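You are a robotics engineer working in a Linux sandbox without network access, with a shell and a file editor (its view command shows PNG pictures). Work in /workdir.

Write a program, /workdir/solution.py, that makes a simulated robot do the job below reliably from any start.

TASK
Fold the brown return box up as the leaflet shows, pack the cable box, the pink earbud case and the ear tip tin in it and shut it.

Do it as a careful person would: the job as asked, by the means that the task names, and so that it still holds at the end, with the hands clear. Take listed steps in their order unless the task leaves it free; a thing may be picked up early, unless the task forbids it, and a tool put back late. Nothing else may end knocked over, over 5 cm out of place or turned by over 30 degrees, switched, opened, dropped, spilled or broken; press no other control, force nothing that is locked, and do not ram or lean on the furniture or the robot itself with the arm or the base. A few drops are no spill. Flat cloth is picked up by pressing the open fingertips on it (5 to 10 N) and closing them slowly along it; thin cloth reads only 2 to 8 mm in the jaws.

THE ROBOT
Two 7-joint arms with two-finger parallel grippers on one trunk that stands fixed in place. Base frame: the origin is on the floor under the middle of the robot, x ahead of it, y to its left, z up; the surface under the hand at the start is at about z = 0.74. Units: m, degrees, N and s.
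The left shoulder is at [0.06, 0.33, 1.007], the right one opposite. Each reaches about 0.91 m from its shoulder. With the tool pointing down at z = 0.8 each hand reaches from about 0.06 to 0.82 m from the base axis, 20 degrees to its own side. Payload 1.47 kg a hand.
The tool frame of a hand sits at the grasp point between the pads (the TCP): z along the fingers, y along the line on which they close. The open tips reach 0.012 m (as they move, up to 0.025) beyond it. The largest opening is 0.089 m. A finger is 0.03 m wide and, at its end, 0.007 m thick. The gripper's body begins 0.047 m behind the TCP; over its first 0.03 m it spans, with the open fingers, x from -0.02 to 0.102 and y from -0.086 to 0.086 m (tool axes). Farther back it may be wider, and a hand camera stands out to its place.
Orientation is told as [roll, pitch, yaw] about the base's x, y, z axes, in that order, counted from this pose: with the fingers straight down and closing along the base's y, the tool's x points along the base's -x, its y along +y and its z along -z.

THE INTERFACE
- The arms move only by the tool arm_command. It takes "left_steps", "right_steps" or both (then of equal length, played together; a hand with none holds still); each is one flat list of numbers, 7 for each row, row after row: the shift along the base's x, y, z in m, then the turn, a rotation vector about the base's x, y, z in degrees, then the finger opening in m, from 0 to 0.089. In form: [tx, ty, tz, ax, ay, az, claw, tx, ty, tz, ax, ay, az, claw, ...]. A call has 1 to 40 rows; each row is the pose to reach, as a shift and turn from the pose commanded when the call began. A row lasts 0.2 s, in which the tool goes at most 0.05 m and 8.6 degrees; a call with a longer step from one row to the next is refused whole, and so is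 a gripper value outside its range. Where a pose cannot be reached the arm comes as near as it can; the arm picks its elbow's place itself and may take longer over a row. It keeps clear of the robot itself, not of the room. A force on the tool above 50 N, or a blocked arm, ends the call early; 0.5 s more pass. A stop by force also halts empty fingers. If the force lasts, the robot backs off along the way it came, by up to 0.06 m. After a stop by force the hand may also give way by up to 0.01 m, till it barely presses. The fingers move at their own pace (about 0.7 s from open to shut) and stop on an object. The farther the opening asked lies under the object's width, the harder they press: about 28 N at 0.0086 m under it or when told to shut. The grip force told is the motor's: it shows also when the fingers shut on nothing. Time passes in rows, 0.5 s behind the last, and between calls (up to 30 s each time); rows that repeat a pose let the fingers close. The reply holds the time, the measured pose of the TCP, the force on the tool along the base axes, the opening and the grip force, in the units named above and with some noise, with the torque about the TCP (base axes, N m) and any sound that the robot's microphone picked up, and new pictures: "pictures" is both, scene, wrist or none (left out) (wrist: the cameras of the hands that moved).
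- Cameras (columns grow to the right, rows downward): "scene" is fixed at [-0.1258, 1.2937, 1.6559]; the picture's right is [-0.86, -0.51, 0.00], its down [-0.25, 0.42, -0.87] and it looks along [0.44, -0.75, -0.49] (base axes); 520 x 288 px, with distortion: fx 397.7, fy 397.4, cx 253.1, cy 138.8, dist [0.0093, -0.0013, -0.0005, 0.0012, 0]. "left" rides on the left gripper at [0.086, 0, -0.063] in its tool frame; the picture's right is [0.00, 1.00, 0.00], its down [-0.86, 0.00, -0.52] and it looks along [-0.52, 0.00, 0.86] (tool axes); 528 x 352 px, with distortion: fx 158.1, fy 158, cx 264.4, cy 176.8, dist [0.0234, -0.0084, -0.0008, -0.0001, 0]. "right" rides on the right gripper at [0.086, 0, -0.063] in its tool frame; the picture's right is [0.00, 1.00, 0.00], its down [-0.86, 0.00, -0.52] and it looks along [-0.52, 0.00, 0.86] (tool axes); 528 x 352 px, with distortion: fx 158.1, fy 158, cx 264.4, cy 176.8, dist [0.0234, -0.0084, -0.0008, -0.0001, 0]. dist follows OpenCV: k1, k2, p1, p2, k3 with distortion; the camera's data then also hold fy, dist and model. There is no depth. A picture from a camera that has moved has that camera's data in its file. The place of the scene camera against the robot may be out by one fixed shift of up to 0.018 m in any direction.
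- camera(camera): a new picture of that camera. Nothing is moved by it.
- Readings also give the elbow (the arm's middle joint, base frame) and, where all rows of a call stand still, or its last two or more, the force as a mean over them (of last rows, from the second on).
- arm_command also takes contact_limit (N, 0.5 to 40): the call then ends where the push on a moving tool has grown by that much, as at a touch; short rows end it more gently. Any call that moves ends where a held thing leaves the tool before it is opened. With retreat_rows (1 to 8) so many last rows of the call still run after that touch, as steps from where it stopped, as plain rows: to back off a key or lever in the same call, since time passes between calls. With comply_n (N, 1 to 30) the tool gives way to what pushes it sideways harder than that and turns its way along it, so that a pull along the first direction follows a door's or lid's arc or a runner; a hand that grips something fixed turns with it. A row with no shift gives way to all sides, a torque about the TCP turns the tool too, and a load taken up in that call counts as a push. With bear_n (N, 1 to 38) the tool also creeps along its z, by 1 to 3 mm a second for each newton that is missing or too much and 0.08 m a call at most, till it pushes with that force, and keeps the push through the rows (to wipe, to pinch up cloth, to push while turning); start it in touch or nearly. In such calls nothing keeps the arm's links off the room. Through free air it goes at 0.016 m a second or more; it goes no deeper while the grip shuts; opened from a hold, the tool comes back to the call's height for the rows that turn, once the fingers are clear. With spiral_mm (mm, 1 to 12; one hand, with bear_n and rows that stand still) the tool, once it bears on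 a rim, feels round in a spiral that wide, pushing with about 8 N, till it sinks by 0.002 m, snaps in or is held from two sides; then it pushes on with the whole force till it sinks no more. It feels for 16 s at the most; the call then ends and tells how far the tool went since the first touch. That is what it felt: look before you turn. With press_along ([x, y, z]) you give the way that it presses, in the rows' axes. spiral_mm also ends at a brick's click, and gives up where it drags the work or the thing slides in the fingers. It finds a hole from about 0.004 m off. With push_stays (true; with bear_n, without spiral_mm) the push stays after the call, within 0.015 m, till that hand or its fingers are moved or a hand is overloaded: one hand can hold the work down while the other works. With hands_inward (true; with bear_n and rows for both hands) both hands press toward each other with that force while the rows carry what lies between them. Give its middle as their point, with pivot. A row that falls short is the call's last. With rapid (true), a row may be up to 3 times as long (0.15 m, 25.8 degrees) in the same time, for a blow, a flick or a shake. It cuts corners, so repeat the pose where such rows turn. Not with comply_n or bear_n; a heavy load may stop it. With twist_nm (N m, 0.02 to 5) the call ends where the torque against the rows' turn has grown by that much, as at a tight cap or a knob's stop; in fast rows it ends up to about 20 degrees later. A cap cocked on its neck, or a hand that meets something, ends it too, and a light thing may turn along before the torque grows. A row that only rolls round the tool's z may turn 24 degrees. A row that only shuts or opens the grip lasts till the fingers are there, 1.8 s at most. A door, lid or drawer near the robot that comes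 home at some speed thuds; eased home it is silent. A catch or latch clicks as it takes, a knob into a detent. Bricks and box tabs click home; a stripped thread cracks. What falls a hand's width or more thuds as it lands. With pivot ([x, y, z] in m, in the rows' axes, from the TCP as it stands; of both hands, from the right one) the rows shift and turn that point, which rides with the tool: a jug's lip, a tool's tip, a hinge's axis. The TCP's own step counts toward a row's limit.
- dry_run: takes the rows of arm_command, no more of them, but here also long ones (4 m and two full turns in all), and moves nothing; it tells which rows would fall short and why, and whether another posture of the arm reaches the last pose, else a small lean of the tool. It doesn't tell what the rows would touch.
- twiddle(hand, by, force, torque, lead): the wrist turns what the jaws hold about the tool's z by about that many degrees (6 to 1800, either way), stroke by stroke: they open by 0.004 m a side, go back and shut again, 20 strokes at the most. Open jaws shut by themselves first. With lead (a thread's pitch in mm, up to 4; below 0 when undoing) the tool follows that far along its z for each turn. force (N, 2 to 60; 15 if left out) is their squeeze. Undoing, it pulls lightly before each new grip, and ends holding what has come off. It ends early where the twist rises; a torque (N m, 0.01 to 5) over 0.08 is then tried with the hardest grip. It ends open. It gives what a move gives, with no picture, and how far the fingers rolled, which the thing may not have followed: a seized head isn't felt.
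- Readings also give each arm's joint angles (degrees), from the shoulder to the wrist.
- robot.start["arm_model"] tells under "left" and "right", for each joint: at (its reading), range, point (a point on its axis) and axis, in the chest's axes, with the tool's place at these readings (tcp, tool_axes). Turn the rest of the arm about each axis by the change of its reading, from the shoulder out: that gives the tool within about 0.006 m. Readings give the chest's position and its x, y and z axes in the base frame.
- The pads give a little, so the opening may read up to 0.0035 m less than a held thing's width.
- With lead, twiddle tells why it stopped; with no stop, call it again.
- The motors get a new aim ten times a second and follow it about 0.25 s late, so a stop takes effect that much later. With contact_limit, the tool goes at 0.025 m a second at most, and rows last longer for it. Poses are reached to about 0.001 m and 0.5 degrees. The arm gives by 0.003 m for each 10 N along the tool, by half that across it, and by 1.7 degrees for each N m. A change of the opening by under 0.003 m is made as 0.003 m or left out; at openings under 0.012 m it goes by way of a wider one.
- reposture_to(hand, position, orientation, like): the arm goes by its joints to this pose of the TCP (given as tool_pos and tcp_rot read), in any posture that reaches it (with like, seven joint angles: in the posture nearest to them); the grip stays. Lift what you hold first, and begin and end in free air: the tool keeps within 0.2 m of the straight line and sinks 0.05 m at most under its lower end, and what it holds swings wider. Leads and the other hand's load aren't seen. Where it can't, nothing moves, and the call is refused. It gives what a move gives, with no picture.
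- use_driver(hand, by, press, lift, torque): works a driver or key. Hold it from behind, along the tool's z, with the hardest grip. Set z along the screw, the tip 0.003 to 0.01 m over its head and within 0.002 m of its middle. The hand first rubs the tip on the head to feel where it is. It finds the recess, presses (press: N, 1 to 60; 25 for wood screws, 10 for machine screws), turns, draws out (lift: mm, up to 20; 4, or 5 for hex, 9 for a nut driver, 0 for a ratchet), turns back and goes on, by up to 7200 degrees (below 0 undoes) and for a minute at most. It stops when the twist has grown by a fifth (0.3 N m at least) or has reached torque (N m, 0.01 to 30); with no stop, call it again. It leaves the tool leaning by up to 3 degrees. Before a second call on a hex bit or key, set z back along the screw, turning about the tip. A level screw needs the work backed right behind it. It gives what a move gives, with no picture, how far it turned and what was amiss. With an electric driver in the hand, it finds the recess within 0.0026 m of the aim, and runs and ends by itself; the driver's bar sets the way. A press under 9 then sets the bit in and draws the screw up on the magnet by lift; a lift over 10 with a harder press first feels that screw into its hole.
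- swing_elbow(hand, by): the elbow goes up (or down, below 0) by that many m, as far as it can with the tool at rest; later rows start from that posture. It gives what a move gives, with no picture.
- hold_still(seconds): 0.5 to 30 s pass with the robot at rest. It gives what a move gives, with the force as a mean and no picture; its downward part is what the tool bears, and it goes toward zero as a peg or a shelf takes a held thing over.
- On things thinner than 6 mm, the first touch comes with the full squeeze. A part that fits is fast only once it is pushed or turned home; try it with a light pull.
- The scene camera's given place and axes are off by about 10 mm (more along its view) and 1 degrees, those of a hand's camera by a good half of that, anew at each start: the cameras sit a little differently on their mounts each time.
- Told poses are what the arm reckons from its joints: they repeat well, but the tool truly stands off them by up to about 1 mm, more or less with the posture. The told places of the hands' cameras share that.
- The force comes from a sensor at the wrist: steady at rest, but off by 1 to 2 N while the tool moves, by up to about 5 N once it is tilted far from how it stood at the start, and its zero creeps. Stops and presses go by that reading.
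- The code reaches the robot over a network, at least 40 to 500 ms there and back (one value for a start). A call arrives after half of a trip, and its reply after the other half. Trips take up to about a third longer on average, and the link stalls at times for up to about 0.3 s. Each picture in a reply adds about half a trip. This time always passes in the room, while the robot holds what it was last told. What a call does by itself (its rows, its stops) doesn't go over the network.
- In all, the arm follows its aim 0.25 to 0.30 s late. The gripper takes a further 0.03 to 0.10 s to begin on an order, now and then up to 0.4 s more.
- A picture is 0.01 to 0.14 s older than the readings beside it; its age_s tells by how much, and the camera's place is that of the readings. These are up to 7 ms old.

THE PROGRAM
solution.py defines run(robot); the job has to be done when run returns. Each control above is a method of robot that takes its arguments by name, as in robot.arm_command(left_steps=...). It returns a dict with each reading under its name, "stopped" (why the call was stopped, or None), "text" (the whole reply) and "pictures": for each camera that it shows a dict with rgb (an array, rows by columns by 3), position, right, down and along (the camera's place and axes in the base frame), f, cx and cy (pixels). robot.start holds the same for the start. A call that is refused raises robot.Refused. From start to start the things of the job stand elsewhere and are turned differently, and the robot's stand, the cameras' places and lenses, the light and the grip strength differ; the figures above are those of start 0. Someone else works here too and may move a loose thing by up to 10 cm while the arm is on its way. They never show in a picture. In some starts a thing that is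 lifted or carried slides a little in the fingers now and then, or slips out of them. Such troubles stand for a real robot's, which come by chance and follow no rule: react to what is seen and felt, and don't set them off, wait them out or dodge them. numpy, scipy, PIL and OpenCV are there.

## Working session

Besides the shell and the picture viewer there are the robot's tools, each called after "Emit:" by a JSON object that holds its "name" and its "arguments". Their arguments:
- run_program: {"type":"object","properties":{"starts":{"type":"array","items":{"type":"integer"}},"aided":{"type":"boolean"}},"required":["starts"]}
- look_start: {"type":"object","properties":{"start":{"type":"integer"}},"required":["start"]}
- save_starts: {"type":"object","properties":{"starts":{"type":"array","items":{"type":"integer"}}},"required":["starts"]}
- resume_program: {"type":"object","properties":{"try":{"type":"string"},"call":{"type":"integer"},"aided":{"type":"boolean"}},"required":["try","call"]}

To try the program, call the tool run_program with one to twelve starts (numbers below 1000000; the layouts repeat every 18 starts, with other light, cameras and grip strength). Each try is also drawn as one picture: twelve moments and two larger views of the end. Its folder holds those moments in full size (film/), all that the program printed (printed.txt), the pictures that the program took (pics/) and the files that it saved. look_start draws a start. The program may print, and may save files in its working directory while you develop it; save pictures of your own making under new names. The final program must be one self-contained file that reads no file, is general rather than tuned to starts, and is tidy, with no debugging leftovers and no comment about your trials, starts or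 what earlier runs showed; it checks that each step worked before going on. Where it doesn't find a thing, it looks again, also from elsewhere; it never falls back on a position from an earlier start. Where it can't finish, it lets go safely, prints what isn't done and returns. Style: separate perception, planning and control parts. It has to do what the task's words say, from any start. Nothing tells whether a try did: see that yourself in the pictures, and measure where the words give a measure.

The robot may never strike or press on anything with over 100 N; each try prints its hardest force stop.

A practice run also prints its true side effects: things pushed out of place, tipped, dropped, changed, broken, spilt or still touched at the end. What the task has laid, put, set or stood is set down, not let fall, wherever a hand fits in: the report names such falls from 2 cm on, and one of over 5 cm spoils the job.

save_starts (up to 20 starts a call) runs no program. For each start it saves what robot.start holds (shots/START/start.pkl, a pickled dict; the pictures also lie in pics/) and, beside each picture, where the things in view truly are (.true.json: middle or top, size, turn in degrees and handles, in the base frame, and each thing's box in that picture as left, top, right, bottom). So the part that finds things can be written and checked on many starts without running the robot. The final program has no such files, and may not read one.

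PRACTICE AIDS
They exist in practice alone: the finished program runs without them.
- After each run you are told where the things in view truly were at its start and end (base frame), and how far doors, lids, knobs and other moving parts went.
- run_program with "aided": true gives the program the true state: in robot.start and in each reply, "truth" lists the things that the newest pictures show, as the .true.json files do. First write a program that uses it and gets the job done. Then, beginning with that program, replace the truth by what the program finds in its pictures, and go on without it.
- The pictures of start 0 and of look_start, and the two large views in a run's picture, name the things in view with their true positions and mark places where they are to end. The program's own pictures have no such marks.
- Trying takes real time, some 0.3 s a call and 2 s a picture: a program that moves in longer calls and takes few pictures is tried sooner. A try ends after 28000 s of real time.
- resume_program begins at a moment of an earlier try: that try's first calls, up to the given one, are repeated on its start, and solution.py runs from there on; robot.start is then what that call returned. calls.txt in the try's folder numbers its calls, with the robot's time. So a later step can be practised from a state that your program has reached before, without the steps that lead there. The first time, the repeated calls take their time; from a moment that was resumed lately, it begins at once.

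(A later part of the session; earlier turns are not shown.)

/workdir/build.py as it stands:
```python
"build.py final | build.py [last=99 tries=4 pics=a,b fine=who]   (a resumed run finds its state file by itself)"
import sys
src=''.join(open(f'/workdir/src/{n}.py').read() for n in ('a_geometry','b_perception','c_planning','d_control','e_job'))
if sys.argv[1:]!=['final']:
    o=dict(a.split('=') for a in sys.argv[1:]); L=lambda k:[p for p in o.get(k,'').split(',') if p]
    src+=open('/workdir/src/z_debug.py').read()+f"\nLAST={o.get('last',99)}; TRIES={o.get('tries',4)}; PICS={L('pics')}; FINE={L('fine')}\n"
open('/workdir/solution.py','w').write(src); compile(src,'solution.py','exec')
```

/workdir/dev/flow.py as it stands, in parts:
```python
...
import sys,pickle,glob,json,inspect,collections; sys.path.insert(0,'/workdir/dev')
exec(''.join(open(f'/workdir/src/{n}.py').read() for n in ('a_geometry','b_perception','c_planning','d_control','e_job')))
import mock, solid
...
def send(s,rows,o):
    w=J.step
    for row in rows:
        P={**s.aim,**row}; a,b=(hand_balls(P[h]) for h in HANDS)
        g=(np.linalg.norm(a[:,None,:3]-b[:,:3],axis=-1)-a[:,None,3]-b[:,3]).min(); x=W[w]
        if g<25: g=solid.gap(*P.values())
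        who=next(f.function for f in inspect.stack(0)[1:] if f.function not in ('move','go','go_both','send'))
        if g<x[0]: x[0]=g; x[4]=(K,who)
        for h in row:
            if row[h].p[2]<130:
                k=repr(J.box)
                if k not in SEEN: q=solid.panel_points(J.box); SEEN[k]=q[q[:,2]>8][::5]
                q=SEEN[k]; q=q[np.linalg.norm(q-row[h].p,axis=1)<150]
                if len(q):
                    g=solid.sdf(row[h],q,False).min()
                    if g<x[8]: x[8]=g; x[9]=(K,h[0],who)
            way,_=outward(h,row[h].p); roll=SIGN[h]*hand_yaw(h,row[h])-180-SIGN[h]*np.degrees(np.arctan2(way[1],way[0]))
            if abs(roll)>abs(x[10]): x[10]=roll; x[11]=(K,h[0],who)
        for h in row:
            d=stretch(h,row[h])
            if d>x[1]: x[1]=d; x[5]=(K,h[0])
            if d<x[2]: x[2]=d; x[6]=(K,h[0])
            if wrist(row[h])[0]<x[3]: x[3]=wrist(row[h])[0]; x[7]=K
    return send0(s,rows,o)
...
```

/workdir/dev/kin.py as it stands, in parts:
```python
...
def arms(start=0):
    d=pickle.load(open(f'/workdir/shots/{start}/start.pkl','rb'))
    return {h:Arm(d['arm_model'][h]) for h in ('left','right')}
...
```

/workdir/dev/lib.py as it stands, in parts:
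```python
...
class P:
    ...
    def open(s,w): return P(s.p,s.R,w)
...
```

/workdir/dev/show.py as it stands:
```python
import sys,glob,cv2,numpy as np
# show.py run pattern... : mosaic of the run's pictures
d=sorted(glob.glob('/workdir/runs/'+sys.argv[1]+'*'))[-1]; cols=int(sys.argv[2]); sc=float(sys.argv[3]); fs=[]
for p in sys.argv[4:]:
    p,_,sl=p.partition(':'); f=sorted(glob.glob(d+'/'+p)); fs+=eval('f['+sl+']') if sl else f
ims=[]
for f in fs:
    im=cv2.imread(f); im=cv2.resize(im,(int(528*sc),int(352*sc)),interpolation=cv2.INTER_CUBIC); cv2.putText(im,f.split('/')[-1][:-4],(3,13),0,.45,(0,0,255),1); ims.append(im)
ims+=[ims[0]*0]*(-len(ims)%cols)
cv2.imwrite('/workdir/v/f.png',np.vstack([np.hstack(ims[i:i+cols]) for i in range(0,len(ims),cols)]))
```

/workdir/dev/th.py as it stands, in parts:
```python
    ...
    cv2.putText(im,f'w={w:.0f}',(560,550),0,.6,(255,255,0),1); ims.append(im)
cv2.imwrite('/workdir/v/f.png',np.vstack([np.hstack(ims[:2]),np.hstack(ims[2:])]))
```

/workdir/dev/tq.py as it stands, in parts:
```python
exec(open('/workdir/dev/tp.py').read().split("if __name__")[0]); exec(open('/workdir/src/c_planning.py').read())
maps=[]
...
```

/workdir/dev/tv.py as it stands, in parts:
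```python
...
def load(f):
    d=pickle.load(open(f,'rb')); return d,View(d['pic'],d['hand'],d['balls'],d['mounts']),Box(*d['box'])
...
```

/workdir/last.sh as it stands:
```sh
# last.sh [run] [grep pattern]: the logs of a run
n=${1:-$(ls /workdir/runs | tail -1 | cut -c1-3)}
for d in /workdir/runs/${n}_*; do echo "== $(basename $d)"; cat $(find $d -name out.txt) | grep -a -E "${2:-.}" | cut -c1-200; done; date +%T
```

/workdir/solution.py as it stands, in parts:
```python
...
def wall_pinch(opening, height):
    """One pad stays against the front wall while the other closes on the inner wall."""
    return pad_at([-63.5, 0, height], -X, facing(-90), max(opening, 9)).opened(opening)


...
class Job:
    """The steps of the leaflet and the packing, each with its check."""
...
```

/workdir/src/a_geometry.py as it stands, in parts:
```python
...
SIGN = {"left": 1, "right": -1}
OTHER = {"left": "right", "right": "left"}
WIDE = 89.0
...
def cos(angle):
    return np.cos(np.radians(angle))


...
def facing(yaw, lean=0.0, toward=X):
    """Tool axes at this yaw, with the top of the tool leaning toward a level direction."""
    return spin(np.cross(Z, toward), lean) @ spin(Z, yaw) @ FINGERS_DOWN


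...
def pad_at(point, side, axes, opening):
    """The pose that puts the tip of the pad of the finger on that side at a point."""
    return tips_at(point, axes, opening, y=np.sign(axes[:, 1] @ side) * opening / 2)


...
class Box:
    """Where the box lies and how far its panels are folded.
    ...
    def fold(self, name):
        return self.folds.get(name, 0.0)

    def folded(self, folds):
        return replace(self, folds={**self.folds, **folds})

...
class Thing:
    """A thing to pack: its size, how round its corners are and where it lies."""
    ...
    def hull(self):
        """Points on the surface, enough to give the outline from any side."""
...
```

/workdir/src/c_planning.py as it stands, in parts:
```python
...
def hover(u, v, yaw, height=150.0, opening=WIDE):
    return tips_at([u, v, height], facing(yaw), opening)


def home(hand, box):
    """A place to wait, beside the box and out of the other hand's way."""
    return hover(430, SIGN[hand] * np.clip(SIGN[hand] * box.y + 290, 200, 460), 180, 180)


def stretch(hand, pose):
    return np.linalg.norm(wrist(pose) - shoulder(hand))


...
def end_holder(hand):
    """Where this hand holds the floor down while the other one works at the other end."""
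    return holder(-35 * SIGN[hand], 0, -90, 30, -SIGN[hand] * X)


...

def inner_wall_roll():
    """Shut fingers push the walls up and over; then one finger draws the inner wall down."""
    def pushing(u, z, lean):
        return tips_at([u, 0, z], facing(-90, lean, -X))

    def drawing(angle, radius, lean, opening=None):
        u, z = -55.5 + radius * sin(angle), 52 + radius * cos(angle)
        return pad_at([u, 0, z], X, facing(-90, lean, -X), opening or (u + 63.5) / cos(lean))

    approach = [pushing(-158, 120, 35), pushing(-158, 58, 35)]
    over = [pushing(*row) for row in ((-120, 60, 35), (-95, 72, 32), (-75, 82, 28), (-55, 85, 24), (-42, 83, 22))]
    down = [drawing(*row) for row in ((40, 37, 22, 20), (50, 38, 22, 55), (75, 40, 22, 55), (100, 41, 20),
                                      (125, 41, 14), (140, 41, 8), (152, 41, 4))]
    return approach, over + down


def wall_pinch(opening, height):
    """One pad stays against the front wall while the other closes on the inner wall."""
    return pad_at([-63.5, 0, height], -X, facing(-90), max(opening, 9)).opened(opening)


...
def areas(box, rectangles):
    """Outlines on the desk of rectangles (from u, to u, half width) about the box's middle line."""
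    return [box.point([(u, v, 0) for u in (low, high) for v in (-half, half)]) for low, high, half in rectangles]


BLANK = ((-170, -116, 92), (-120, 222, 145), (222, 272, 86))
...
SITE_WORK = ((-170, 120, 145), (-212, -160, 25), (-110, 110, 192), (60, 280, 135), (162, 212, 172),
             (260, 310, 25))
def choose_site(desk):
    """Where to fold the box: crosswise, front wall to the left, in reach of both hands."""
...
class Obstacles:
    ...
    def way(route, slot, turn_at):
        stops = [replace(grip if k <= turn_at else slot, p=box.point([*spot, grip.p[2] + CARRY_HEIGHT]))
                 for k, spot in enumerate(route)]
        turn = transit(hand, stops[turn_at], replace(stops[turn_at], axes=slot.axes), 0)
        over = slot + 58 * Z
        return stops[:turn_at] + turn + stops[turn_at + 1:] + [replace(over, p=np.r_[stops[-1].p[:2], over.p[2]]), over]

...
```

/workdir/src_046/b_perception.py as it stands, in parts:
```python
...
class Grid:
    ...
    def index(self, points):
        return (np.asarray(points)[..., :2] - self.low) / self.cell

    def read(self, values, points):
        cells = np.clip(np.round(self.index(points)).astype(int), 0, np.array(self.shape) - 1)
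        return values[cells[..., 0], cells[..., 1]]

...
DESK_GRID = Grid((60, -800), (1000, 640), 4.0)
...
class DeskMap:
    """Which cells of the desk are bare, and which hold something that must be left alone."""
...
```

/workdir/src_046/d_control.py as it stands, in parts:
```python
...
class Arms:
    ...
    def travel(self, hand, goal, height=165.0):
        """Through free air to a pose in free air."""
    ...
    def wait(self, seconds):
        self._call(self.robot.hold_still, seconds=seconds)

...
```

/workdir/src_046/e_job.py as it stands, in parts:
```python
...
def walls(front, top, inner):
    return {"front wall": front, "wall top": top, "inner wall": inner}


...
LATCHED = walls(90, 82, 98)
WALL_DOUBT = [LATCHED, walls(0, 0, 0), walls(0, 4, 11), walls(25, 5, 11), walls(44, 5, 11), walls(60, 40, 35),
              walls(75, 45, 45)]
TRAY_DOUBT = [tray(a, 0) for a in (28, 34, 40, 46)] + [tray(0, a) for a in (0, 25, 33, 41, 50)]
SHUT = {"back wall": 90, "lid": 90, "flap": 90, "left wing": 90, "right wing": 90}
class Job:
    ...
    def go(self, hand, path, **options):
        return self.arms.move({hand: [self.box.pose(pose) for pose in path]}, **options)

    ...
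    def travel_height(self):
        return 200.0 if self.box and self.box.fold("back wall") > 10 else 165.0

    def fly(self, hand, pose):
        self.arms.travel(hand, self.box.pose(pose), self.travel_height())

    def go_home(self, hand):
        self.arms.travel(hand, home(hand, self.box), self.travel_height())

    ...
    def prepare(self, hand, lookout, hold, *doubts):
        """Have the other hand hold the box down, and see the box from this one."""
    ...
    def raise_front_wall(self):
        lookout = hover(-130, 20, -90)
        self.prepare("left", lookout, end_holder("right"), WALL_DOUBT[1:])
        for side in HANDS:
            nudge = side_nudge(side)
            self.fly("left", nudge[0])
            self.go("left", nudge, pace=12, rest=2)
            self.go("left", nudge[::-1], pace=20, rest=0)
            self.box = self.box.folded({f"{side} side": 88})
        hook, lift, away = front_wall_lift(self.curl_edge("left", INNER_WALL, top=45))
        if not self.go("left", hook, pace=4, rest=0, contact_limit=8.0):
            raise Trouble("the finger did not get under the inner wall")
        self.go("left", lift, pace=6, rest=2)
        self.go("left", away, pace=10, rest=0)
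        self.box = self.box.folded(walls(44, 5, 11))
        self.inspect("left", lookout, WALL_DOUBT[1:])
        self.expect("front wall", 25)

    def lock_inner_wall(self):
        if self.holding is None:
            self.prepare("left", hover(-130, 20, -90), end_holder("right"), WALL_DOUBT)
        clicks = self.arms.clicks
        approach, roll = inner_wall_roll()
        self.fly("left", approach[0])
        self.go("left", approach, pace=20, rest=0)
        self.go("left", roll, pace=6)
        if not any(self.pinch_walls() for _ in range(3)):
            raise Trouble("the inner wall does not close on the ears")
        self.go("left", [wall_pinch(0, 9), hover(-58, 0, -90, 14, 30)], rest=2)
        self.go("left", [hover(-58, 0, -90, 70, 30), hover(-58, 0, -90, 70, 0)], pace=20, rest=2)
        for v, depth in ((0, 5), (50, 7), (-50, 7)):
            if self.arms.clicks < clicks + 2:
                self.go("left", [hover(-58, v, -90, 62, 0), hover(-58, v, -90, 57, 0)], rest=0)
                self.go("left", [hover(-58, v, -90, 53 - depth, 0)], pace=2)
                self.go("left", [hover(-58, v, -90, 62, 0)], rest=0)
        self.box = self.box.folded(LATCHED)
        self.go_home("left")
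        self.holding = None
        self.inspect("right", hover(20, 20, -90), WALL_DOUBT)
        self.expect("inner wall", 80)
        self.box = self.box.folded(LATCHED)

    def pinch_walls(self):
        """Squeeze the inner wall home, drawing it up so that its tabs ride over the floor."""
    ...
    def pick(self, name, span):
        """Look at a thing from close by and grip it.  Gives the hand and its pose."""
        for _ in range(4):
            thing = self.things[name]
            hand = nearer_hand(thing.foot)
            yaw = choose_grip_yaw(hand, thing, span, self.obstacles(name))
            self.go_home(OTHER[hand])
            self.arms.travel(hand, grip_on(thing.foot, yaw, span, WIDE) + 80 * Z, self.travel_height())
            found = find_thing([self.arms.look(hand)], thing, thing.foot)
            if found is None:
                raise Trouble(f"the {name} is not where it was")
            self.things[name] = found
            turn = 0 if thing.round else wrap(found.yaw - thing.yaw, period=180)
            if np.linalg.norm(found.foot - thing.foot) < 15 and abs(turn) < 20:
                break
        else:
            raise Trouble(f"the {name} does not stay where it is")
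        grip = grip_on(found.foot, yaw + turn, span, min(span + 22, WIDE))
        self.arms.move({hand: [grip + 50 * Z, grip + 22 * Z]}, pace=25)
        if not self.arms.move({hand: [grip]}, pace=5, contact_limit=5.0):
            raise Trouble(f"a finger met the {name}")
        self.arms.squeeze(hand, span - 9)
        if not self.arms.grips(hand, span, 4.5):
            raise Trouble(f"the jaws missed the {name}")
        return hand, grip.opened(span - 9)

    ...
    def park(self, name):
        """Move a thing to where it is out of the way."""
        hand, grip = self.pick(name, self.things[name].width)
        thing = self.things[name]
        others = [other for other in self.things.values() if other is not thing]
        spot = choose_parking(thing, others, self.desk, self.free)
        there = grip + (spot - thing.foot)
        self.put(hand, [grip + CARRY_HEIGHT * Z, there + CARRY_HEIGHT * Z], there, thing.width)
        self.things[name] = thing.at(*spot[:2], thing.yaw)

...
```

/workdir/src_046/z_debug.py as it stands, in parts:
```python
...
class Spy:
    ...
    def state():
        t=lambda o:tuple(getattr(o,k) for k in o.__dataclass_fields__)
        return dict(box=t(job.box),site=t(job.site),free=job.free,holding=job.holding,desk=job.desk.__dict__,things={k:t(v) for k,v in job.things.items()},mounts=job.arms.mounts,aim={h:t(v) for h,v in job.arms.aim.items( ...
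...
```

```bash
cd /workdir && sed 's/^        if g<x\[0\]: x\[0\]=g/        if g<3: print(w,round(g),[f.lineno for f in inspect.stack(0)[1:6]],{h:(J.box.local(p.p).round().tolist(),round(p.yaw()-J.box.yaw),round(p.opening)) for h,p in P.items()})\n&/' dev/flow.py > /tmp/f2.py && python3 /tmp/f2.py 4 | head -20 | cut -c1-200
```

```text
raise the right side -5 [1115, 1162, 1662, 1693, 1407] {'left': ([-473.0, -168.0, 192.0], -83, 89), 'right': ([-488.0, -309.0, 165.0], -83, 51)}
raise the right side -7 [1115, 1162, 1662, 1693, 1407] {'left': ([-473.0, -168.0, 192.0], -83, 89), 'right': ([-452.0, -299.0, 165.0], -442, 54)}
raise the right side -7 [1115, 1162, 1662, 1693, 1407] {'left': ([-473.0, -168.0, 192.0], -83, 89), 'right': ([-415.0, -290.0, 165.0], -441, 57)}
raise the right side -5 [1115, 1162, 1662, 1693, 1407] {'left': ([-473.0, -168.0, 192.0], -83, 89), 'right': ([-379.0, -281.0, 165.0], -440, 60)}
4 260 666; 
raise the right side     gap -7 (4, travel)  max 671 (4, l)  min 264 (4, r) x 292 4 box 999 None roll 106 (4, r, curl_edge)
raise the left side      gap 8 (4, fold_panel)  max 672 (4, l)  min 272 (4, r) x 254 4 box 8 (4, r, press) roll 148 (4, r, travel)
lay the box crosswise    gap 89 (4, travel)  max 642 (4, l)  min 317 (4, r) x 249 4 box 16 (4, r, carry_box) roll 148 (4, r, travel)
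fold the back ears in    gap 45 (4, fold_ears)  max 615 (4, r)  min 288 (4, r) x 293 4 box 5 (4, r, fold_ears) roll 137 (4, r, travel)
fold the front ears in   gap 45 (4, fold_ears)  max 605 (4, l)  min 267 (4, l) x 293 4 box 5 (4, l, fold_ears) roll 43 (4, l, travel)
raise the front wall     gap 16 (4, raise_front_wall)  max 634 (4, l)  min 395 (4, l) x 325 4 box 26 (4, l, raise_front_wall) roll 48 (4, l, travel)
lock the inner wall      gap 10 (4, lock_inner_wall)  max 557 (4, r)  min 405 (4, l) x 415 4 box -2 (4, l, lock_inner_wall) roll 38 (4, r, travel)
crease the back wall     gap 83 (4, travel)  max 593 (4, r)  min 413 (4, r) x 465 4 box 7 (4, r, squeeze) roll 45 (4, r, travel)
fold the left wing       gap 9 (4, curl_edge)  max 639 (4, r)  min 408 (4, l) x 430 4 box 15 (4, l, press) roll 108 (4, r, fold_panel)
fold the right wing      gap 30 (4, curl_edge)  max 542 (4, r)  min 252 (4, r) x 252 4 box 70 (4, r, curl_edge) roll 120 (4, r, curl_edge)
fold the flap            gap 12 (4, curl_edge)  max 451 (4, r)  min 340 (4, r) x 355 4 box 39 (4, r, curl_edge) roll 107 (4, r, travel)
raise the back wall      gap 59 (4, travel)  max 602 (4, r)  min 408 (4, l) x 430 4 box -9 (4, r, swing_tray) roll 47 (4, l, travel)
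pack the cable box       gap 119 (4, travel)  max 602 (4, r)  min 189 (4, r) x 245 4 box 5 (4, r, squeeze) roll 58 (4, r, put)
pack the earbud case     gap 83 (4, travel)  max 579 (4, r)  min 252 (4, l) x 292 4 box 33 (4, l, <lambda>) roll -67 (4, l, put)
pack the ear tip tin     gap 117 (4, travel)  max 579 (4, r)  min 229 (4, r) x 285 4 box 14 (4, r, squeeze) roll -105 (4, r, put)
```

```bash
cd /workdir && python3 - <<'EOF'
p='src/c_planning.py'; s=open(p).read()
old=s[s.index('def home(hand, box)'):s.index('def stretch')]
new='''def home(hand, *busy):
    """A place to wait, well to the hand's own side of some values of y."""
    return hover(430, SIGN[hand] * np.clip(max(SIGN[hand] * y for y in busy) + 290, 200, 460), 180, 180)


'''
s=s.replace(old,new); open(p,'w').write(s)
p='src/e_job.py'; s=open(p).read()
s=s.replace('''    def go_home(self, hand):
        self.arms.travel(hand, home(hand, self.box), self.travel_height())''','''    def go_home(self, hand, *busy):
        self.arms.travel(hand, home(hand, self.box.y, *busy), self.travel_height())''')
s=s.replace("self.go_home(OTHER[hand])\n            self.arms.travel(hand, grip_on","self.go_home(OTHER[hand], thing.y)\n            self.arms.travel(hand, grip_on")
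s=s.replace('''        there = grip + (spot - thing.foot)
''','''        there = grip + (spot - thing.foot)
        self.go_home(OTHER[hand], thing.y, spot[1])
''')
open(p,'w').write(s)
EOF
cat runs/046_start0/out.txt | cut -c1-190 | awk '/^\[6\]/,0' | head -70;  cat runs/046_start11/out.txt | cut -c1-190 | awk '/^\[6\]/,/^\[8\]/'
```

```text
[6] raise the front wall call 159 t=363 cpu=27 (511,19,-90)
  #161 see L q0.78 mv0.9 err(-2,0,0) fw=1 iw=0 wt=0 | 
  #163 raise_front_wall:328 L e(0,3,0) F(1,4,0) LS=92 
  #166 raise_front_wall:328 L F(0,-3,0) RS=92 
  #170 feel_desk 1.2
  #171 curl_edge:230 L e(-3,1,0) F(-5,1,1)  
  #172 curl_edge:235 L e(-6,1,0) F(-10,1,2) w46.0  
  #173 curl_edge:238 L e(-5,2,2) F(-10,0,5) w46.0 WT=28 IW=17 
  #174 curl_edge:240 WT=10 IW=4 
  #175 raise_front_wall:332 FW=10 WT=17 IW=8 
  #176 raise_front_wall:334 FW=89 WT=11 IW=4 
  #177 raise_front_wall:335 FW=43 
  #180 see L q0.82 mv3.4 err(0,-1,0) fw=43 iw=10 wt=5 | 
[7] lock the inner wall call 180 t=417 cpu=30 (511,16,-90)
  #183 lock_inner_wall:347 L e(0,2,4) F(-3,1,6) FW=90 WT=70 IW=80 
  #184 pinch_walls:366 LF=90 RF=90 IW=108 
  #185 pinch_walls:368 L F(-2,2,-4) w9.2 IW=111 
  #186 lock_inner_wall:350 L e(2,0,2) FW=88 WT=60 IW=98 
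  #187 lock_inner_wall:351 FW=45 WT=41 IW=62 
  #188 lock_inner_wall:354 WT=46 IW=74 
  #189 lock_inner_wall:355 L e(1,0,5) F(-2,-5,12) IW=77 
  #190 lock_inner_wall:356 FW=47 WT=44 IW=69 
  #191 lock_inner_wall:354 FW=49 IW=72 
  #192 lock_inner_wall:355 L e(1,1,7) F(-3,-4,12) LF=91 RF=91 WT=47 IW=76 
  #193 lock_inner_wall:356 WT=44 IW=68 
  #194 lock_inner_wall:354 FW=51 IW=72 
  #195 lock_inner_wall:355 L e(1,0,7) F(-3,-4,14) RF=92 WT=47 IW=76 
  #196 lock_inner_wall:356 WT=44 IW=68 
  #198 travel R e(5,-7,-19)  
  #200 see R q0.87 mv2.3 err(1,0,0) fw=49 iw=35 wt=41 | WT=39 IW=59
lock the inner wall: the inner wall stands at 35 degrees only
  #207 see L q0.86 mv2.9 err(0,-1,0)  | 
  #207 see R q0.58 mv9.7 err(10,-2,0)  | 
  #213 see L q0.82 mv2.2 err(-2,-2,0) fw=53 iw=34 wt=59 | 
  #216 press R e(1,-2,-5) F(-1,1,31)  
  #218 see L q0.83 mv2.0 err(0,-2,0) fw=50 iw=37 wt=57 | 
  #221 lock_inner_wall:347 FW=3 WT=60 IW=105 
  #222 pinch_walls:366 FW=5 IW=112 
  #223 pinch_walls:368 FW=8 IW=110 
  #224 pinch_walls:368 IW=108 
  #225 pinch_walls:368 FW=10 IW=106 
  #226 pinch_walls:368 IW=104 
  #227 pinch_walls:366 FW=3 WT=58 IW=113 
  #228 pinch_walls:368 FW=8 IW=112 
  #229 pinch_walls:368 IW=109 
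  #230 pinch_walls:368 FW=10 IW=107 
  #231 pinch_walls:368 IW=105 
  #232 pinch_walls:366 FW=2 IW=114 
  #233 pinch_walls:368 FW=9 
  #234 pinch_walls:368 IW=110 
  #235 pinch_walls:368 FW=10 IW=108 
  #236 pinch_walls:368 IW=106 
lock the inner wall: the inner wall does not close on the ears
  #237 withdraw:106 FW=18 WT=38 IW=67 
  #238 withdraw:106 R e(6,-8,-19)  
  #240 travel R e(5,-7,-19)  
  #244 see L q0.62 mv1.6 err(0,-1,0)  | 
  #244 see R q0.65 mv3.2 err(-4,-1,0)  | 
  #250 see L q0.65 mv5.1 err(1,-2,0) fw=28 iw=48 wt=5 | 
  #253 press R e(2,-1,-5) F(-1,0,32)  
  #255 see L q0.60 mv0.4 err(1,-1,0) fw=47 iw=12 wt=6 | 
  #258 lock_inner_wall:347 FW=14 
  #264 pinch_walls:366 WT=36 IW=65 
lock the inner wall: the inner wall does not close on the ears
FAILED lock the inner wall
[6] raise the front wall call 147 t=336 cpu=27 (465,-2,-90)
  #149 see L q0.79 mv0.5 err(-4,1,0) fw=1 iw=-0 wt=-1 | 
  #151 raise_front_wall:328 L F(1,4,0) LS=92 
  #154 raise_front_wall:328 L e(0,-3,-1) F(-1,-6,3) RS=92 
  #158 feel_desk 0.7
  #160 curl_edge:235 L e(-6,0,0) F(-10,0,2)  
  #161 curl_edge:238 L e(-6,1,1) F(-9,1,4) WT=27 IW=17 
  #162 curl_edge:240 WT=10 IW=4 
  #163 raise_front_wall:332 FW=10 WT=16 IW=8 
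  #164 raise_front_wall:334 FW=88 WT=10 IW=4 
  #165 raise_front_wall:335 FW=42 
  #168 see L q0.82 mv4.9 err(-1,0,-1) fw=43 iw=8 wt=5 | 
[7] lock the inner wall call 168 t=392 cpu=30 (465,-6,-91)
  #171 lock_inner_wall:347 L e(1,2,3) FW=90 WT=98 IW=53 stopped in row 39 (left hand): the held thing left the tool; the commanded pose is now the measured one 
  #172 lock_inner_wall:347 L e(1,2,3)  
  #173 pinch_walls:366 L F(5,4,-3) WT=70 IW=108 
  #174 pinch_walls:368 L F(6,5,-6) w9.6 IW=109 
  #175 lock_inner_wall:350 WT=77 IW=102 
  #178 lock_inner_wall:355 L e(1,-1,5) F(-1,-4,11) WT=81 IW=98 heard: click, click 
  #182 travel R e(4,-7,-15)  
  #184 see R q0.81 mv2.7 err(-2,-1,0) fw=91 iw=98 wt=61 | 
[8] crease the back wall call 184 t=429 cpu=31 (463,-5,-90)
```

```bash
cd /workdir
python3 build.py tries=1 last=7 pics=inner fine=lock_inner_wall
```

```text
(no output)
```

Emit:
{"name": "resume_program", "arguments": {"try": "046_start0", "call": 180, "aided": true}}

```text
start 0: the program ran to its end; ended at 458 s after 30 calls; force stops 0; side effects: none; picture: runs/048_start0/film.png
truly, at the start (base frame, m): brown return box middle [0.584, 0.054, 0.741], turned -83.0 degrees; cable box middle [0.682, -0.189, 0.749], turned -42.0 degrees; brown return box inside top [0.585, 0.054, 0.743], turned -83.0 degrees; pink earbud case middle [0.472, 0.31, 0.751], turned 129.0 degrees; ear tip tin middle [0.434, -0.07, 0.748], turned -87.0 degrees; brown return box right front ear middle [0.51, -0.071, 0.741], turned to 0.0 degrees (shut 90.0, open 0.0); brown return box right side middle [0.597, -0.062, 0.741], turned to 0.0 degrees (shut 90.0, open 0.0); brown return box left front ear middle [0.483, 0.16, 0.741], turned to -0.0 degrees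 (shut 90.0, open 0.0); brown return box wall top middle [0.469, 0.041, 0.741], turned to -0.0 degrees (shut 90.0, open 0.0); brown return box front wall middle [0.497, 0.044, 0.741], turned to -0.0 degrees (shut 90.0, open 0.0); brown return box inner wall middle [0.441, 0.038, 0.741], turned to -0.0 degrees (shut 90.0, open 0.0); brown return box right back ear middle [0.682, -0.052, 0.742], turned to 0.0 degrees (shut 90.0, open 0.0); brown return box left side middle [0.57, 0.17, 0.741], turned to 0.0 degrees (shut 90.0, open 0.0); green lead middle [0.469, 0.434, 0.742]; brown return box back wall middle [0.67, 0.064, 0.741], turned to -0.0 degrees (shut 90.0, open 0.0); brown return box right lid wing middle [0.766, -0.031, 0.742], turned to 0.0 degrees (shut 90.0, open 0.0)
truly, at the end (base frame, m): brown return box middle [0.511, 0.015, 0.741], turned 180.0 degrees; brown return box inside top [0.511, 0.014, 0.743], turned 180.0 degrees; pink earbud case middle [0.472, 0.31, 0.751], turned 129.0 degrees; ear tip tin middle [0.433, -0.3, 0.748], turned -86.0 degrees; brown return box wall top middle [0.511, 0.074, 0.792], turned to 81.2 degrees (shut 90.0, open 0.0); brown return box left back ear middle [0.573, -0.042, 0.766], turned to 91.8 degrees (shut 90.0, open 0.0); brown return box left side middle [0.601, 0.015, 0.767], turned to 91.4 degrees (shut 90.0, open 0.0); brown return box inner wall middle [0.511, 0.07, 0.768], turned to 97.9 degrees (shut 90.0, open 0.0); brown return box front wall middle [0.511, 0.077, 0.767], turned to 89.5 degrees (shut 90.0, open 0.0); brown return box right back ear middle [0.448, -0.042, 0.766], turned to 91.2 degrees (shut 90.0, open 0.0); brown return box back wall middle [0.511, -0.071, 0.742], turned to 0.1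 degrees (shut 90.0, open 0.0); brown return box right side middle [0.42, 0.015, 0.767], turned to 91.5 degrees (shut 90.0, open 0.0); brown return box lid middle [0.51, -0.153, 0.742], turned to -0.1 degrees (shut 90.0, open 0.0); green lead middle [0.469, 0.434, 0.742]; brown return box left lid wing middle [0.616, -0.156, 0.742], turned to 0.2 degrees (shut 90.0, open 0.0); brown return box right lid wing middle [0.405, -0.156, 0.742], turned to 0.0 degrees (shut 90.0, open 0.0)
truly, parts that move: brown return box right front ear turns from 90 (shut) to 0 (open) degrees: 0 at the start, -70.3 to 160.1 on the way, 89.6 at the end; brown return box right side turns from 90 (shut) to 0 (open) degrees: 0 at the start, 0 to 158.3 on the way, 91.5 at the end; brown return box left front ear turns from 90 (shut) to 0 (open) degrees: -0 at the start, -71.5 to 158.6 on the way, 89.6 at the end; brown return box wall top turns from 90 (shut) to 0 (open) degrees: -0 at the start, -0 to 98.2 on the way, 81.2 at the end; brown return box front wall turns from 90 (shut) to 0 (open) degrees: -0 at the start, -0.1 to 90.6 on the way, 89.5 at the end; brown return box inner wall turns from 90 (shut) to 0 (open) degrees: -0 at the start, -0 to 109.9 on the way, 97.9 at the end; brown return box right back ear turns from 90 (shut) to 0 (open) degrees: 0 at the start, -70.3 to 159.3 on the way, 91.2 at the end; brown return box left side turns from 90 (shut) to 0 (open) degrees: 0 at the start, 0 to 158.7 on the way, 91.4 at the end
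```

```bash
cd /workdir && ./last.sh
```

```text
== 048_start0
resumed 046_start0/state_07.pkl 1
[7] lock the inner wall call 180 t=0 cpu=0 (511,16,-90)
  #182 lock_inner_wall:346 L at(-158,0,90) LS=92 RS=92 LF=91 RF=93 LB=92 RB=91 FW=43 WT=11 IW=4 
  #183 lock_inner_wall:346 L at(-158,1,58)  
  #184 lock_inner_wall:347 L at(-142,0,59)  
  #185 lock_inner_wall:347 L at(-125,1,60) FW=46 
  #186 lock_inner_wall:347 L at(-110,0,65) FW=57 
  #187 lock_inner_wall:347 L at(-95,0,73) FW=67 
  #188 lock_inner_wall:347 L at(-82,0,78) FW=75 WT=13 
  #189 lock_inner_wall:347 L at(-70,0,84) FW=82 IW=6 
  #190 lock_inner_wall:347 L at(-55,0,85) FW=90 WT=15 
  #191 lock_inner_wall:347 L at(-43,1,83) WT=26 IW=13 
  #192 lock_inner_wall:347 L at(-47,1,72) e(1,1,3) WT=39 IW=16 
  #193 lock_inner_wall:347 L at(-46,1,59) e(0,1,2) WT=55 
  #194 lock_inner_wall:347 L at(-40,1,44) e(1,1,3) F(-1,1,4) WT=68 IW=24 
  #195 lock_inner_wall:347 L at(-42,2,26) e(0,2,3) F(-1,2,4) WT=79 IW=43 
  #196 lock_inner_wall:347 L at(-50,1,18) e(0,1,3) F(-2,0,6) WT=98 IW=50 
  #197 pinch_walls:366 L F(1,4,0) w16.0 LF=90 RF=90 WT=73 IW=98 
  #198 pinch_walls:368 L F(-2,4,1) w9.2 WT=70 IW=110 
  #199 lock_inner_wall:350 L at(-58,0,14) WT=76 IW=103 
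  #200 lock_inner_wall:350 L at(-58,0,14)  
  #201 lock_inner_wall:351 L at(-58,0,70)  
  #202 lock_inner_wall:351 L at(-58,0,71)  
  #204 lock_inner_wall:355 L at(-58,0,54) e(0,0,3) F(-1,0,4) WT=81 IW=98 heard: click, click 
  #205 lock_inner_wall:355 L at(-57,0,54) e(1,0,6) F(-1,-3,10)  
  #208 travel R e(4,-7,-18)  
  #210 see R q0.91 mv2.1 err(1,-1,0) fw=89 iw=98 wt=58 | 
13:13:59
```

```bash
cd /workdir && python3 - <<'EOF'
p='src/c_planning.py'; s=open(p).read()
old=s[s.index('def inner_wall_roll'):s.index('def wall_pinch')]
new='''def inner_wall_roll(bent):
    """Push the walls up and over, then wipe the inner wall down close to its creases.

    A wall that is `bent` already is pushed low down, with the other finger out of its way."""
    def finger(side, u, z, lean, opening):
        return pad_at([u, 0, z], side * X, facing(-90, lean, -X), opening)

    if bent:
        over = [finger(-1, u, z, 22, WIDE) for u, z in ((-135, 100), (-135, 24), (-108, 30), (-85, 38), (-66, 43))]
    else:
        over = [finger(1, *row) for row in (
            (-158, 120, 35, 0), (-158, 58, 35, 0), (-120, 60, 35, 0), (-95, 72, 32, 0), (-75, 82, 28, 0),
            (-55, 85, 24, 0), (-42, 83, 22, 0), (-36, 78, 22, 20), (-38, 68, 22, 50))]
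    down = [finger(1, u, z, lean, (u + 63.5 + slack) / cos(lean)) for u, z, lean, slack in (
        (-40, 54, 22, 6), (-40, 47, 20, 0), (-40, 38, 16, 0), (-38, 27, 10, 0), (-36.3, 16, 4, 0))]
    return over[:2], over[2:] + down


'''
s=s.replace(old,new); open(p,'w').write(s)
p='src/e_job.py'; s=open(p).read()
old=s[s.index('WALL_DOUBT = '):s.index('TRAY_DOUBT = ')]
new='''STRAIGHT_WALL = [walls(0, 0, 0), walls(0, 4, 11), walls(0, 10, 4), walls(25, 11, 4), walls(44, 11, 4)]
BENT_WALL = [walls(front, *rest) for front in (15, 30, 45, 60) for rest in ((25, 30), (42, 45), (52, 62))]
'''
s=s.replace(old,new)
s=s.replace("WALL_DOUBT[1:]","STRAIGHT_WALL")
s=s.replace("walls(44, 5, 11))","walls(44, 11, 4))")
old=s[s.index('    def lock_inner_wall'):s.index('        if not any(self.pinch_walls()')]
new='''    def lock_inner_wall(self):
        bent = self.box.fold("wall top") + self.box.fold("inner wall") > 45
        if self.holding is None:
            self.prepare("left", hover(-130, 20, -90), end_holder("right"),
                         BENT_WALL + [LATCHED] if bent else STRAIGHT_WALL)
        clicks = self.arms.clicks
        approach, roll = inner_wall_roll(bent)
        self.fly("left", approach[0])
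        self.go("left", approach, pace=20, rest=0)
        self.box = self.box.folded(walls(45, 52, 62))
        self.go("left", roll, pace=5)
        self.arms.wait(2.0)
'''
s=s.replace(old,new)
s=s.replace('hover(20, 20, -90), WALL_DOUBT)','hover(20, 20, -90), BENT_WALL + [LATCHED])')
open(p,'w').write(s)
EOF
grep -n WALL_DOUBT src/*.py; python3 build.py tries=1 last=7 pics=inner fine=lock_inner_wall,pinch
```

```text
(no output)
```

Emit:
{"name": "resume_program", "arguments": {"try": "046_start0", "call": 180, "aided": true}}

```text
start 0: the program ran to its end; ended at 467 s after 38 calls; force stops 0; side effects: none; picture: runs/049_start0/film.png
truly, at the start (base frame, m): brown return box middle [0.584, 0.054, 0.741], turned -83.0 degrees; cable box middle [0.682, -0.189, 0.749], turned -42.0 degrees; brown return box inside top [0.585, 0.054, 0.743], turned -83.0 degrees; pink earbud case middle [0.472, 0.31, 0.751], turned 129.0 degrees; ear tip tin middle [0.434, -0.07, 0.748], turned -87.0 degrees; brown return box right front ear middle [0.51, -0.071, 0.741], turned to 0.0 degrees (shut 90.0, open 0.0); brown return box right side middle [0.597, -0.062, 0.741], turned to 0.0 degrees (shut 90.0, open 0.0); brown return box left front ear middle [0.483, 0.16, 0.741], turned to -0.0 degrees (shut 90.0, open 0.0); brown return box wall top middle [0.469, 0.041, 0.741], turned to -0.0 degrees (shut 90.0, open 0.0); brown return box front wall middle [0.497, 0.044, 0.741], turned to -0.0 degrees (shut 90.0, open 0.0); brown return box inner wall middle [0.441, 0.038, 0.741], turned to -0.0 degrees (shut 90.0, open 0.0); brown return box right back ear middle [0.682, -0.052, 0.742], turned to 0.0 degrees (shut 90.0, open 0.0); brown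 return box left side middle [0.57, 0.17, 0.741], turned to 0.0 degrees (shut 90.0, open 0.0); green lead middle [0.469, 0.434, 0.742]; brown return box back wall middle [0.67, 0.064, 0.741], turned to -0.0 degrees (shut 90.0, open 0.0); brown return box right lid wing middle [0.766, -0.031, 0.742], turned to 0.0 degrees (shut 90.0, open 0.0)
truly, at the end (base frame, m): brown return box middle [0.511, 0.016, 0.741], turned 180.0 degrees; brown return box inside top [0.511, 0.014, 0.743], turned 180.0 degrees; pink earbud case middle [0.472, 0.31, 0.751], turned 129.0 degrees; ear tip tin middle [0.433, -0.3, 0.748], turned -86.0 degrees; brown return box wall top middle [0.511, 0.074, 0.792], turned to 81.4 degrees (shut 90.0, open 0.0); brown return box left back ear middle [0.573, -0.042, 0.766], turned to 91.8 degrees (shut 90.0, open 0.0); brown return box left side middle [0.601, 0.016, 0.767], turned to 91.4 degrees (shut 90.0, open 0.0); brown return box inner wall middle [0.511, 0.07, 0.768], turned to 97.7 degrees (shut 90.0, open 0.0); brown return box front wall middle [0.511, 0.077, 0.767], turned to 89.5 degrees (shut 90.0, open 0.0); brown return box right back ear middle [0.448, -0.042, 0.766], turned to 91.1 degrees (shut 90.0, open 0.0); brown return box back wall middle [0.511, -0.071, 0.742], turned to 0.1 degrees (shut 90.0, open 0.0); brown return box right side middle [0.42, 0.016, 0.767], turned to 91.4 degrees (shut 90.0, open 0.0); brown return box lid middle [0.51, -0.153, 0.742], turned to -0.1 degrees (shut 90.0, open 0.0); green lead middle [0.469, 0.434, 0.742]; brown return box left lid wing middle [0.616, -0.156, 0.742], turned to 0.2 degrees (shut 90.0, open 0.0); brown return box right lid wing middle [0.405, -0.155, 0.742], turned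 to 0.0 degrees (shut 90.0, open 0.0)
truly, parts that move: brown return box right front ear turns from 90 (shut) to 0 (open) degrees: 0 at the start, 0 to 92.8 on the way, 89.6 at the end; brown return box right side turns from 90 (shut) to 0 (open) degrees: 0 at the start, 0 to 91.9 on the way, 91.4 at the end; brown return box left front ear turns from 90 (shut) to 0 (open) degrees: -0 at the start, -0 to 92.1 on the way, 89.6 at the end; brown return box wall top turns from 90 (shut) to 0 (open) degrees: -0 at the start, -0 to 98.6 on the way, 81.4 at the end; brown return box front wall turns from 90 (shut) to 0 (open) degrees: -0 at the start, -0 to 90.6 on the way, 89.5 at the end; brown return box inner wall turns from 90 (shut) to 0 (open) degrees: -0 at the start, -0 to 108.9 on the way, 97.7 at the end; brown return box right back ear turns from 90 (shut) to 0 (open) degrees: 0 at the start, 0 to 91.2 on the way, 91.1 at the end; brown return box left side turns from 90 (shut) to 0 (open) degrees: 0 at the start, 0 to 91.9 on the way, 91.4 at the end
```

```bash
cd /workdir && ./last.sh
```

```text
== 049_start0
resumed 046_start0/state_07.pkl 0
[7] lock the inner wall call 180 t=0 cpu=0 (511,16,-90)
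  #182 lock_inner_wall:348 L at(-158,0,89) LS=92 RS=92 LF=91 RF=93 LB=92 RB=91 FW=43 WT=11 IW=4 
  #183 lock_inner_wall:348 L at(-158,1,58)  
  #184 lock_inner_wall:350 L at(-143,0,59)  
  #185 lock_inner_wall:350 L at(-129,0,60)  
  #186 lock_inner_wall:350 L at(-116,0,62) FW=53 
  #187 lock_inner_wall:350 L at(-104,0,69) FW=62 
  #188 lock_inner_wall:350 L at(-90,0,74) FW=70 
  #189 lock_inner_wall:350 L at(-80,0,81) FW=77 WT=13 
  #190 lock_inner_wall:350 L at(-67,0,83) FW=84 IW=6 
  #191 lock_inner_wall:350 L at(-55,0,85) FW=90 WT=15 
  #192 lock_inner_wall:350 L at(-44,1,84) WT=25 IW=13 
  #193 lock_inner_wall:350 L at(-48,1,74) e(0,1,3) F(-1,0,4) WT=34 IW=16 
  #194 lock_inner_wall:350 L at(-56,2,65) e(1,1,4) F(0,1,4) WT=40 
  #195 lock_inner_wall:350 L at(-55,2,55) e(1,1,4) F(0,1,5) WT=56 
  #196 lock_inner_wall:350 L at(-52,2,49) e(0,2,6) F(-2,-2,11) WT=73 IW=19 
  #197 lock_inner_wall:350 L at(-51,2,44) e(1,2,5) F(-1,1,6) WT=82 IW=25 
  #198 lock_inner_wall:350 L at(-50,1,28) e(1,1,3) F(0,0,4) w28.4 WT=99 IW=38 
  #199 lock_inner_wall:350 L at(-50,0,16) IW=51 
  #200 lock_inner_wall:350 L at(-50,0,16)  
  #202 pinch_walls:370 L at(-48,0,12) F(-1,1,4) RF=91 
  #203 pinch_walls:370 L at(-50,1,7) F(-2,1,5) LF=90 IW=58 
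  #204 pinch_walls:370 L at(-53,0,7) w23.6 FW=89 WT=89 IW=74 
  #205 pinch_walls:370 L at(-57,0,8) F(4,3,-1) w15.2 WT=72 IW=101 
  #206 pinch_walls:372 L w9.2 IW=109 
  #207 lock_inner_wall:354 L at(-58,0,15) WT=79 IW=100 
  #208 lock_inner_wall:354 L at(-58,0,14)  
  #209 lock_inner_wall:355 L at(-58,0,70)  
  #210 lock_inner_wall:355 L at(-58,0,71)  
  #212 lock_inner_wall:359 L at(-58,0,54) e(0,0,3) F(-1,-1,5) WT=81 IW=98 heard: click, click 
  #213 lock_inner_wall:359 L at(-58,0,54) e(0,0,6) F(-2,-3,10) FW=90 
  #216 travel R e(5,-7,-19)  
  #218 see R q0.89 mv1.7 err(1,-1,0) fw=89 iw=98 wt=65 | 
13:17:10
```

```bash
cd /workdir && python3 - <<'EOF'
p='build.py'; s=open(p).read()
s=s.replace("open('/workdir/solution.py','w')","""    if 'hook' in o: src+=open(o['hook']).read()
open('/workdir/solution.py','w')""")
open(p,'w').write(s)
EOF
cat > /tmp/h.py <<'EOF'
_pw=Job.pinch_walls; _n=[0]
def _p(self):
    _n[0]+=1
    if _n[0]==1:
        self.go("left", [wall_pinch(*row) for row in ((31, 12), (31, 5), (24, 5), (18, 8), (18, 16))], pace=3)
        self.go("left", [wall_pinch(34,16)])
    return _n[0]>3 and _pw(self)
Job.pinch_walls=_p
EOF
python3 build.py tries=2 last=7 pics=inner hook=/tmp/h.py
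```

```text
(no output)
```

Emit:
{"name": "resume_program", "arguments": {"try": "046_start0", "call": 180, "aided": true}}

```text
start 0: the program ran to its end; ended at 507 s after 41 calls; force stops 0; side effects: none; picture: runs/050_start0/film.png
truly, at the start (base frame, m): brown return box middle [0.584, 0.054, 0.741], turned -83.0 degrees; cable box middle [0.682, -0.189, 0.749], turned -42.0 degrees; brown return box inside top [0.585, 0.054, 0.743], turned -83.0 degrees; pink earbud case middle [0.472, 0.31, 0.751], turned 129.0 degrees; ear tip tin middle [0.434, -0.07, 0.748], turned -87.0 degrees; brown return box right front ear middle [0.51, -0.071, 0.741], turned to 0.0 degrees (shut 90.0, open 0.0); brown return box right side middle [0.597, -0.062, 0.741], turned to 0.0 degrees (shut 90.0, open 0.0); brown return box left front ear middle [0.483, 0.16, 0.741], turned to -0.0 degrees (shut 90.0, open 0.0); brown return box wall top middle [0.469, 0.041, 0.741], turned to -0.0 degrees (shut 90.0, open 0.0); brown return box front wall middle [0.497, 0.044, 0.741], turned to -0.0 degrees (shut 90.0, open 0.0); brown return box inner wall middle [0.441, 0.038, 0.741], turned to -0.0 degrees (shut 90.0, open 0.0); brown return box right back ear middle [0.682, -0.052, 0.742], turned to 0.0 degrees (shut 90.0, open 0.0); brown return box left side middle [0.57, 0.17, 0.741], turned to 0.0 degrees (shut 90.0, open 0.0); green lead middle [0.469, 0.434, 0.742]; brown return box back wall middle [0.67, 0.064, 0.741], turned to -0.0 degrees (shut 90.0, open 0.0); brown return box right lid wing middle [0.766, -0.031, 0.742], turned to 0.0 degrees (shut 90.0, open 0.0)
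truly, at the end (base frame, m): brown return box middle [0.508, 0.014, 0.742], turned -180.0 degrees; brown return box inside top [0.508, 0.012, 0.743], turned -180.0 degrees; pink earbud case middle [0.472, 0.31, 0.751], turned 129.0 degrees; ear tip tin middle [0.433, -0.3, 0.748], turned -86.0 degrees; brown return box wall top middle [0.507, 0.073, 0.792], turned to 81.4 degrees (shut 90.0, open 0.0); brown return box left back ear middle [0.571, -0.043, 0.766], turned to 91.7 degrees (shut 90.0, open 0.0); brown return box inner wall middle [0.507, 0.069, 0.768], turned to 97.7 degrees (shut 90.0, open 0.0); brown return box left side middle [0.598, 0.015, 0.767], turned to 91.4 degrees (shut 90.0, open 0.0); brown return box front wall middle [0.507, 0.076, 0.767], turned to 89.5 degrees (shut 90.0, open 0.0); brown return box right back ear middle [0.445, -0.044, 0.766], turned to 91.1 degrees (shut 90.0, open 0.0); brown return box back wall middle [0.508, -0.073, 0.742], turned to 0.1 degrees (shut 90.0, open 0.0); brown return box right side middle [0.417, 0.013, 0.767], turned to 91.4 degrees (shut 90.0, open 0.0); brown return box lid middle [0.509, -0.154, 0.742], turned to -0.1 degrees (shut 90.0, open 0.0); green lead middle [0.469, 0.434, 0.742]; brown return box left lid wing middle [0.614, -0.156, 0.742], turned to 0.2 degrees (shut 90.0, open 0.0); brown return box right lid wing middle [0.403, -0.158, 0.742], turned to 0.0 degrees (shut 90.0, open 0.0)
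truly, parts that move: brown return box right front ear turns from 90 (shut) to 0 (open) degrees: 0 at the start, 0 to 92.9 on the way, 89.6 at the end; brown return box right side turns from 90 (shut) to 0 (open) degrees: 0 at the start, 0 to 91.9 on the way, 91.4 at the end; brown return box left front ear turns from 90 (shut) to 0 (open) degrees: -0 at the start, -0 to 92.5 on the way, 89.6 at the end; brown return box wall top turns from 90 (shut) to 0 (open) degrees: -0 at the start, -0 to 98.6 on the way, 81.4 at the end; brown return box front wall turns from 90 (shut) to 0 (open) degrees: -0 at the start, -0 to 90.6 on the way, 89.5 at the end; brown return box inner wall turns from 90 (shut) to 0 (open) degrees: -0 at the start, -0 to 109.2 on the way, 97.7 at the end; brown return box right back ear turns from 90 (shut) to 0 (open) degrees: 0 at the start, 0 to 91.2 on the way, 91.1 at the end; brown return box left side turns from 90 (shut) to 0 (open) degrees: 0 at the start, 0 to 91.9 on the way, 91.4 at the end
```

```bash
cd /workdir && ./last.sh
```

```text
== 050_start0
resumed 046_start0/state_07.pkl 0
[7] lock the inner wall call 180 t=0 cpu=0 (511,16,-90)
  #182 lock_inner_wall:348 LS=92 RS=92 LF=91 RF=93 LB=92 RB=91 FW=43 WT=11 IW=4 
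  #183 lock_inner_wall:350 L e(0,2,5) F(-2,-1,7) FW=91 WT=82 IW=24 
  #184 lock_inner_wall:350 L e(-1,3,5) F(-4,1,8) WT=99 IW=51 
  #186 _p:658 L e(1,1,-3) F(3,6,-7) w22.4 LF=90 RF=90 FW=89 WT=90 IW=73 BW=2 
  #187 _p:659 IW=55 
lock the inner wall: the inner wall does not close on the ears
  #188 withdraw:106 FW=52 WT=56 IW=35 
  #189 withdraw:106 R e(5,-7,-18)  
  #191 travel R e(5,-7,-19)  
  #195 see L q0.72 mv5.7 err(4,0,1)  | 
  #195 see R q0.84 mv5.7 err(2,-1,1)  | 
  #201 see L q0.83 mv3.1 err(0,-2,1) fw=51 iw=60 wt=43 | 
  #204 press R e(1,-2,-6) F(-1,2,31)  
  #206 see L q0.88 mv1.0 err(-1,-2,0) fw=52 iw=40 wt=53 | 
  #208 lock_inner_wall:348 FW=44 
  #209 lock_inner_wall:350 L e(0,1,2) FW=89 WT=96 IW=57 
  #211 pinch_walls:370 L e(2,0,-2) F(5,2,-3) w13.6 WT=70 IW=105 
  #212 pinch_walls:372 L e(1,0,-3) F(4,3,-4) w9.2 FW=90 IW=109 
  #213 lock_inner_wall:354 WT=78 IW=101 
  #216 lock_inner_wall:359 L e(1,1,6) F(-1,-2,10) WT=81 IW=98 heard: click, click 
  #219 travel R e(4,-7,-18)  
  #221 see R q0.94 mv3.6 err(2,-1,1) fw=89 iw=98 wt=64 | 
13:20:10
```

```bash
cd /workdir && cat > dev/dm.py <<'EOF'
"desk maps with the site: dm.py state.pkl..."
import sys,pickle; exec(''.join(open(f'/workdir/src/{n}.py').read() for n in ('a_geometry','b_perception','c_planning')))
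ims=[]
for f in sys.argv[1:]:
    st=pickle.load(open(f,'rb')); D=DeskMap.__new__(DeskMap); D.__dict__.update(st['desk']); S=choose_site(D); b=Box(*st['box'])
    im=np.dstack([np.clip(D.to_unsafe*6,0,120)]*3).astype(np.uint8); im[D.to_clutter==0]=(0,0,200)
    im=cv2.resize(im,None,fx=1.5,fy=1.5,interpolation=0)
    def poly(P,c): cv2.polylines(im,[cv2.convexHull((DESK_GRID.index(P)[:,::-1]*1.5).astype(np.int32))],True,c,1)
    for a in areas(S,SITE_WORK): poly(a,(0,255,0))
    for a in areas(b,BLANK): poly(a,(0,255,255))
    for t in st['things'].values(): poly(Thing(*t).hull(),(255,200,0))
    im=im[::-1,::-1][40:-20].copy(); cv2.putText(im,f'{f.split("/")[-2]} front {D.front:.0f} site {S.x:.0f},{S.y:.0f}',(5,15),0,.5,(255,255,255),1); ims.append(im)
while len(ims)%2: ims.append(ims[0]*0)
cv2.imwrite('/workdir/v/f.png',np.vstack([np.hstack(ims[k:k+2]) for k in range(0,len(ims),2)]))
EOF
python3 dev/dm.py runs/046_start{0,4,11,12}/state_01.pkl
```

```text
(no output)
```

View /workdir/v/f.png

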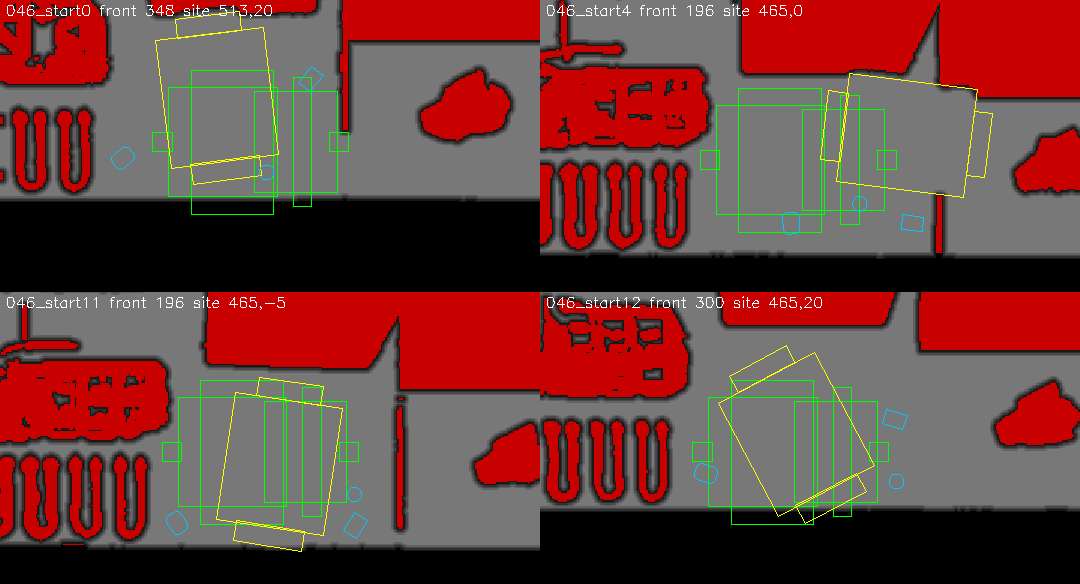

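```bash
cd /workdir && ls runs/046_start11/film | head -20; python3 dev/show.py 046_start11 3 1.0 'film/*:3:12'
```

```text
00_0s.png
01_37s.png
02_62s.png
03_100s.png
04_143s.png
05_184s.png
06_261s.png
07_327s.png
08_453s.png
09_625s.png
10_695s.png
11_760s.png
```

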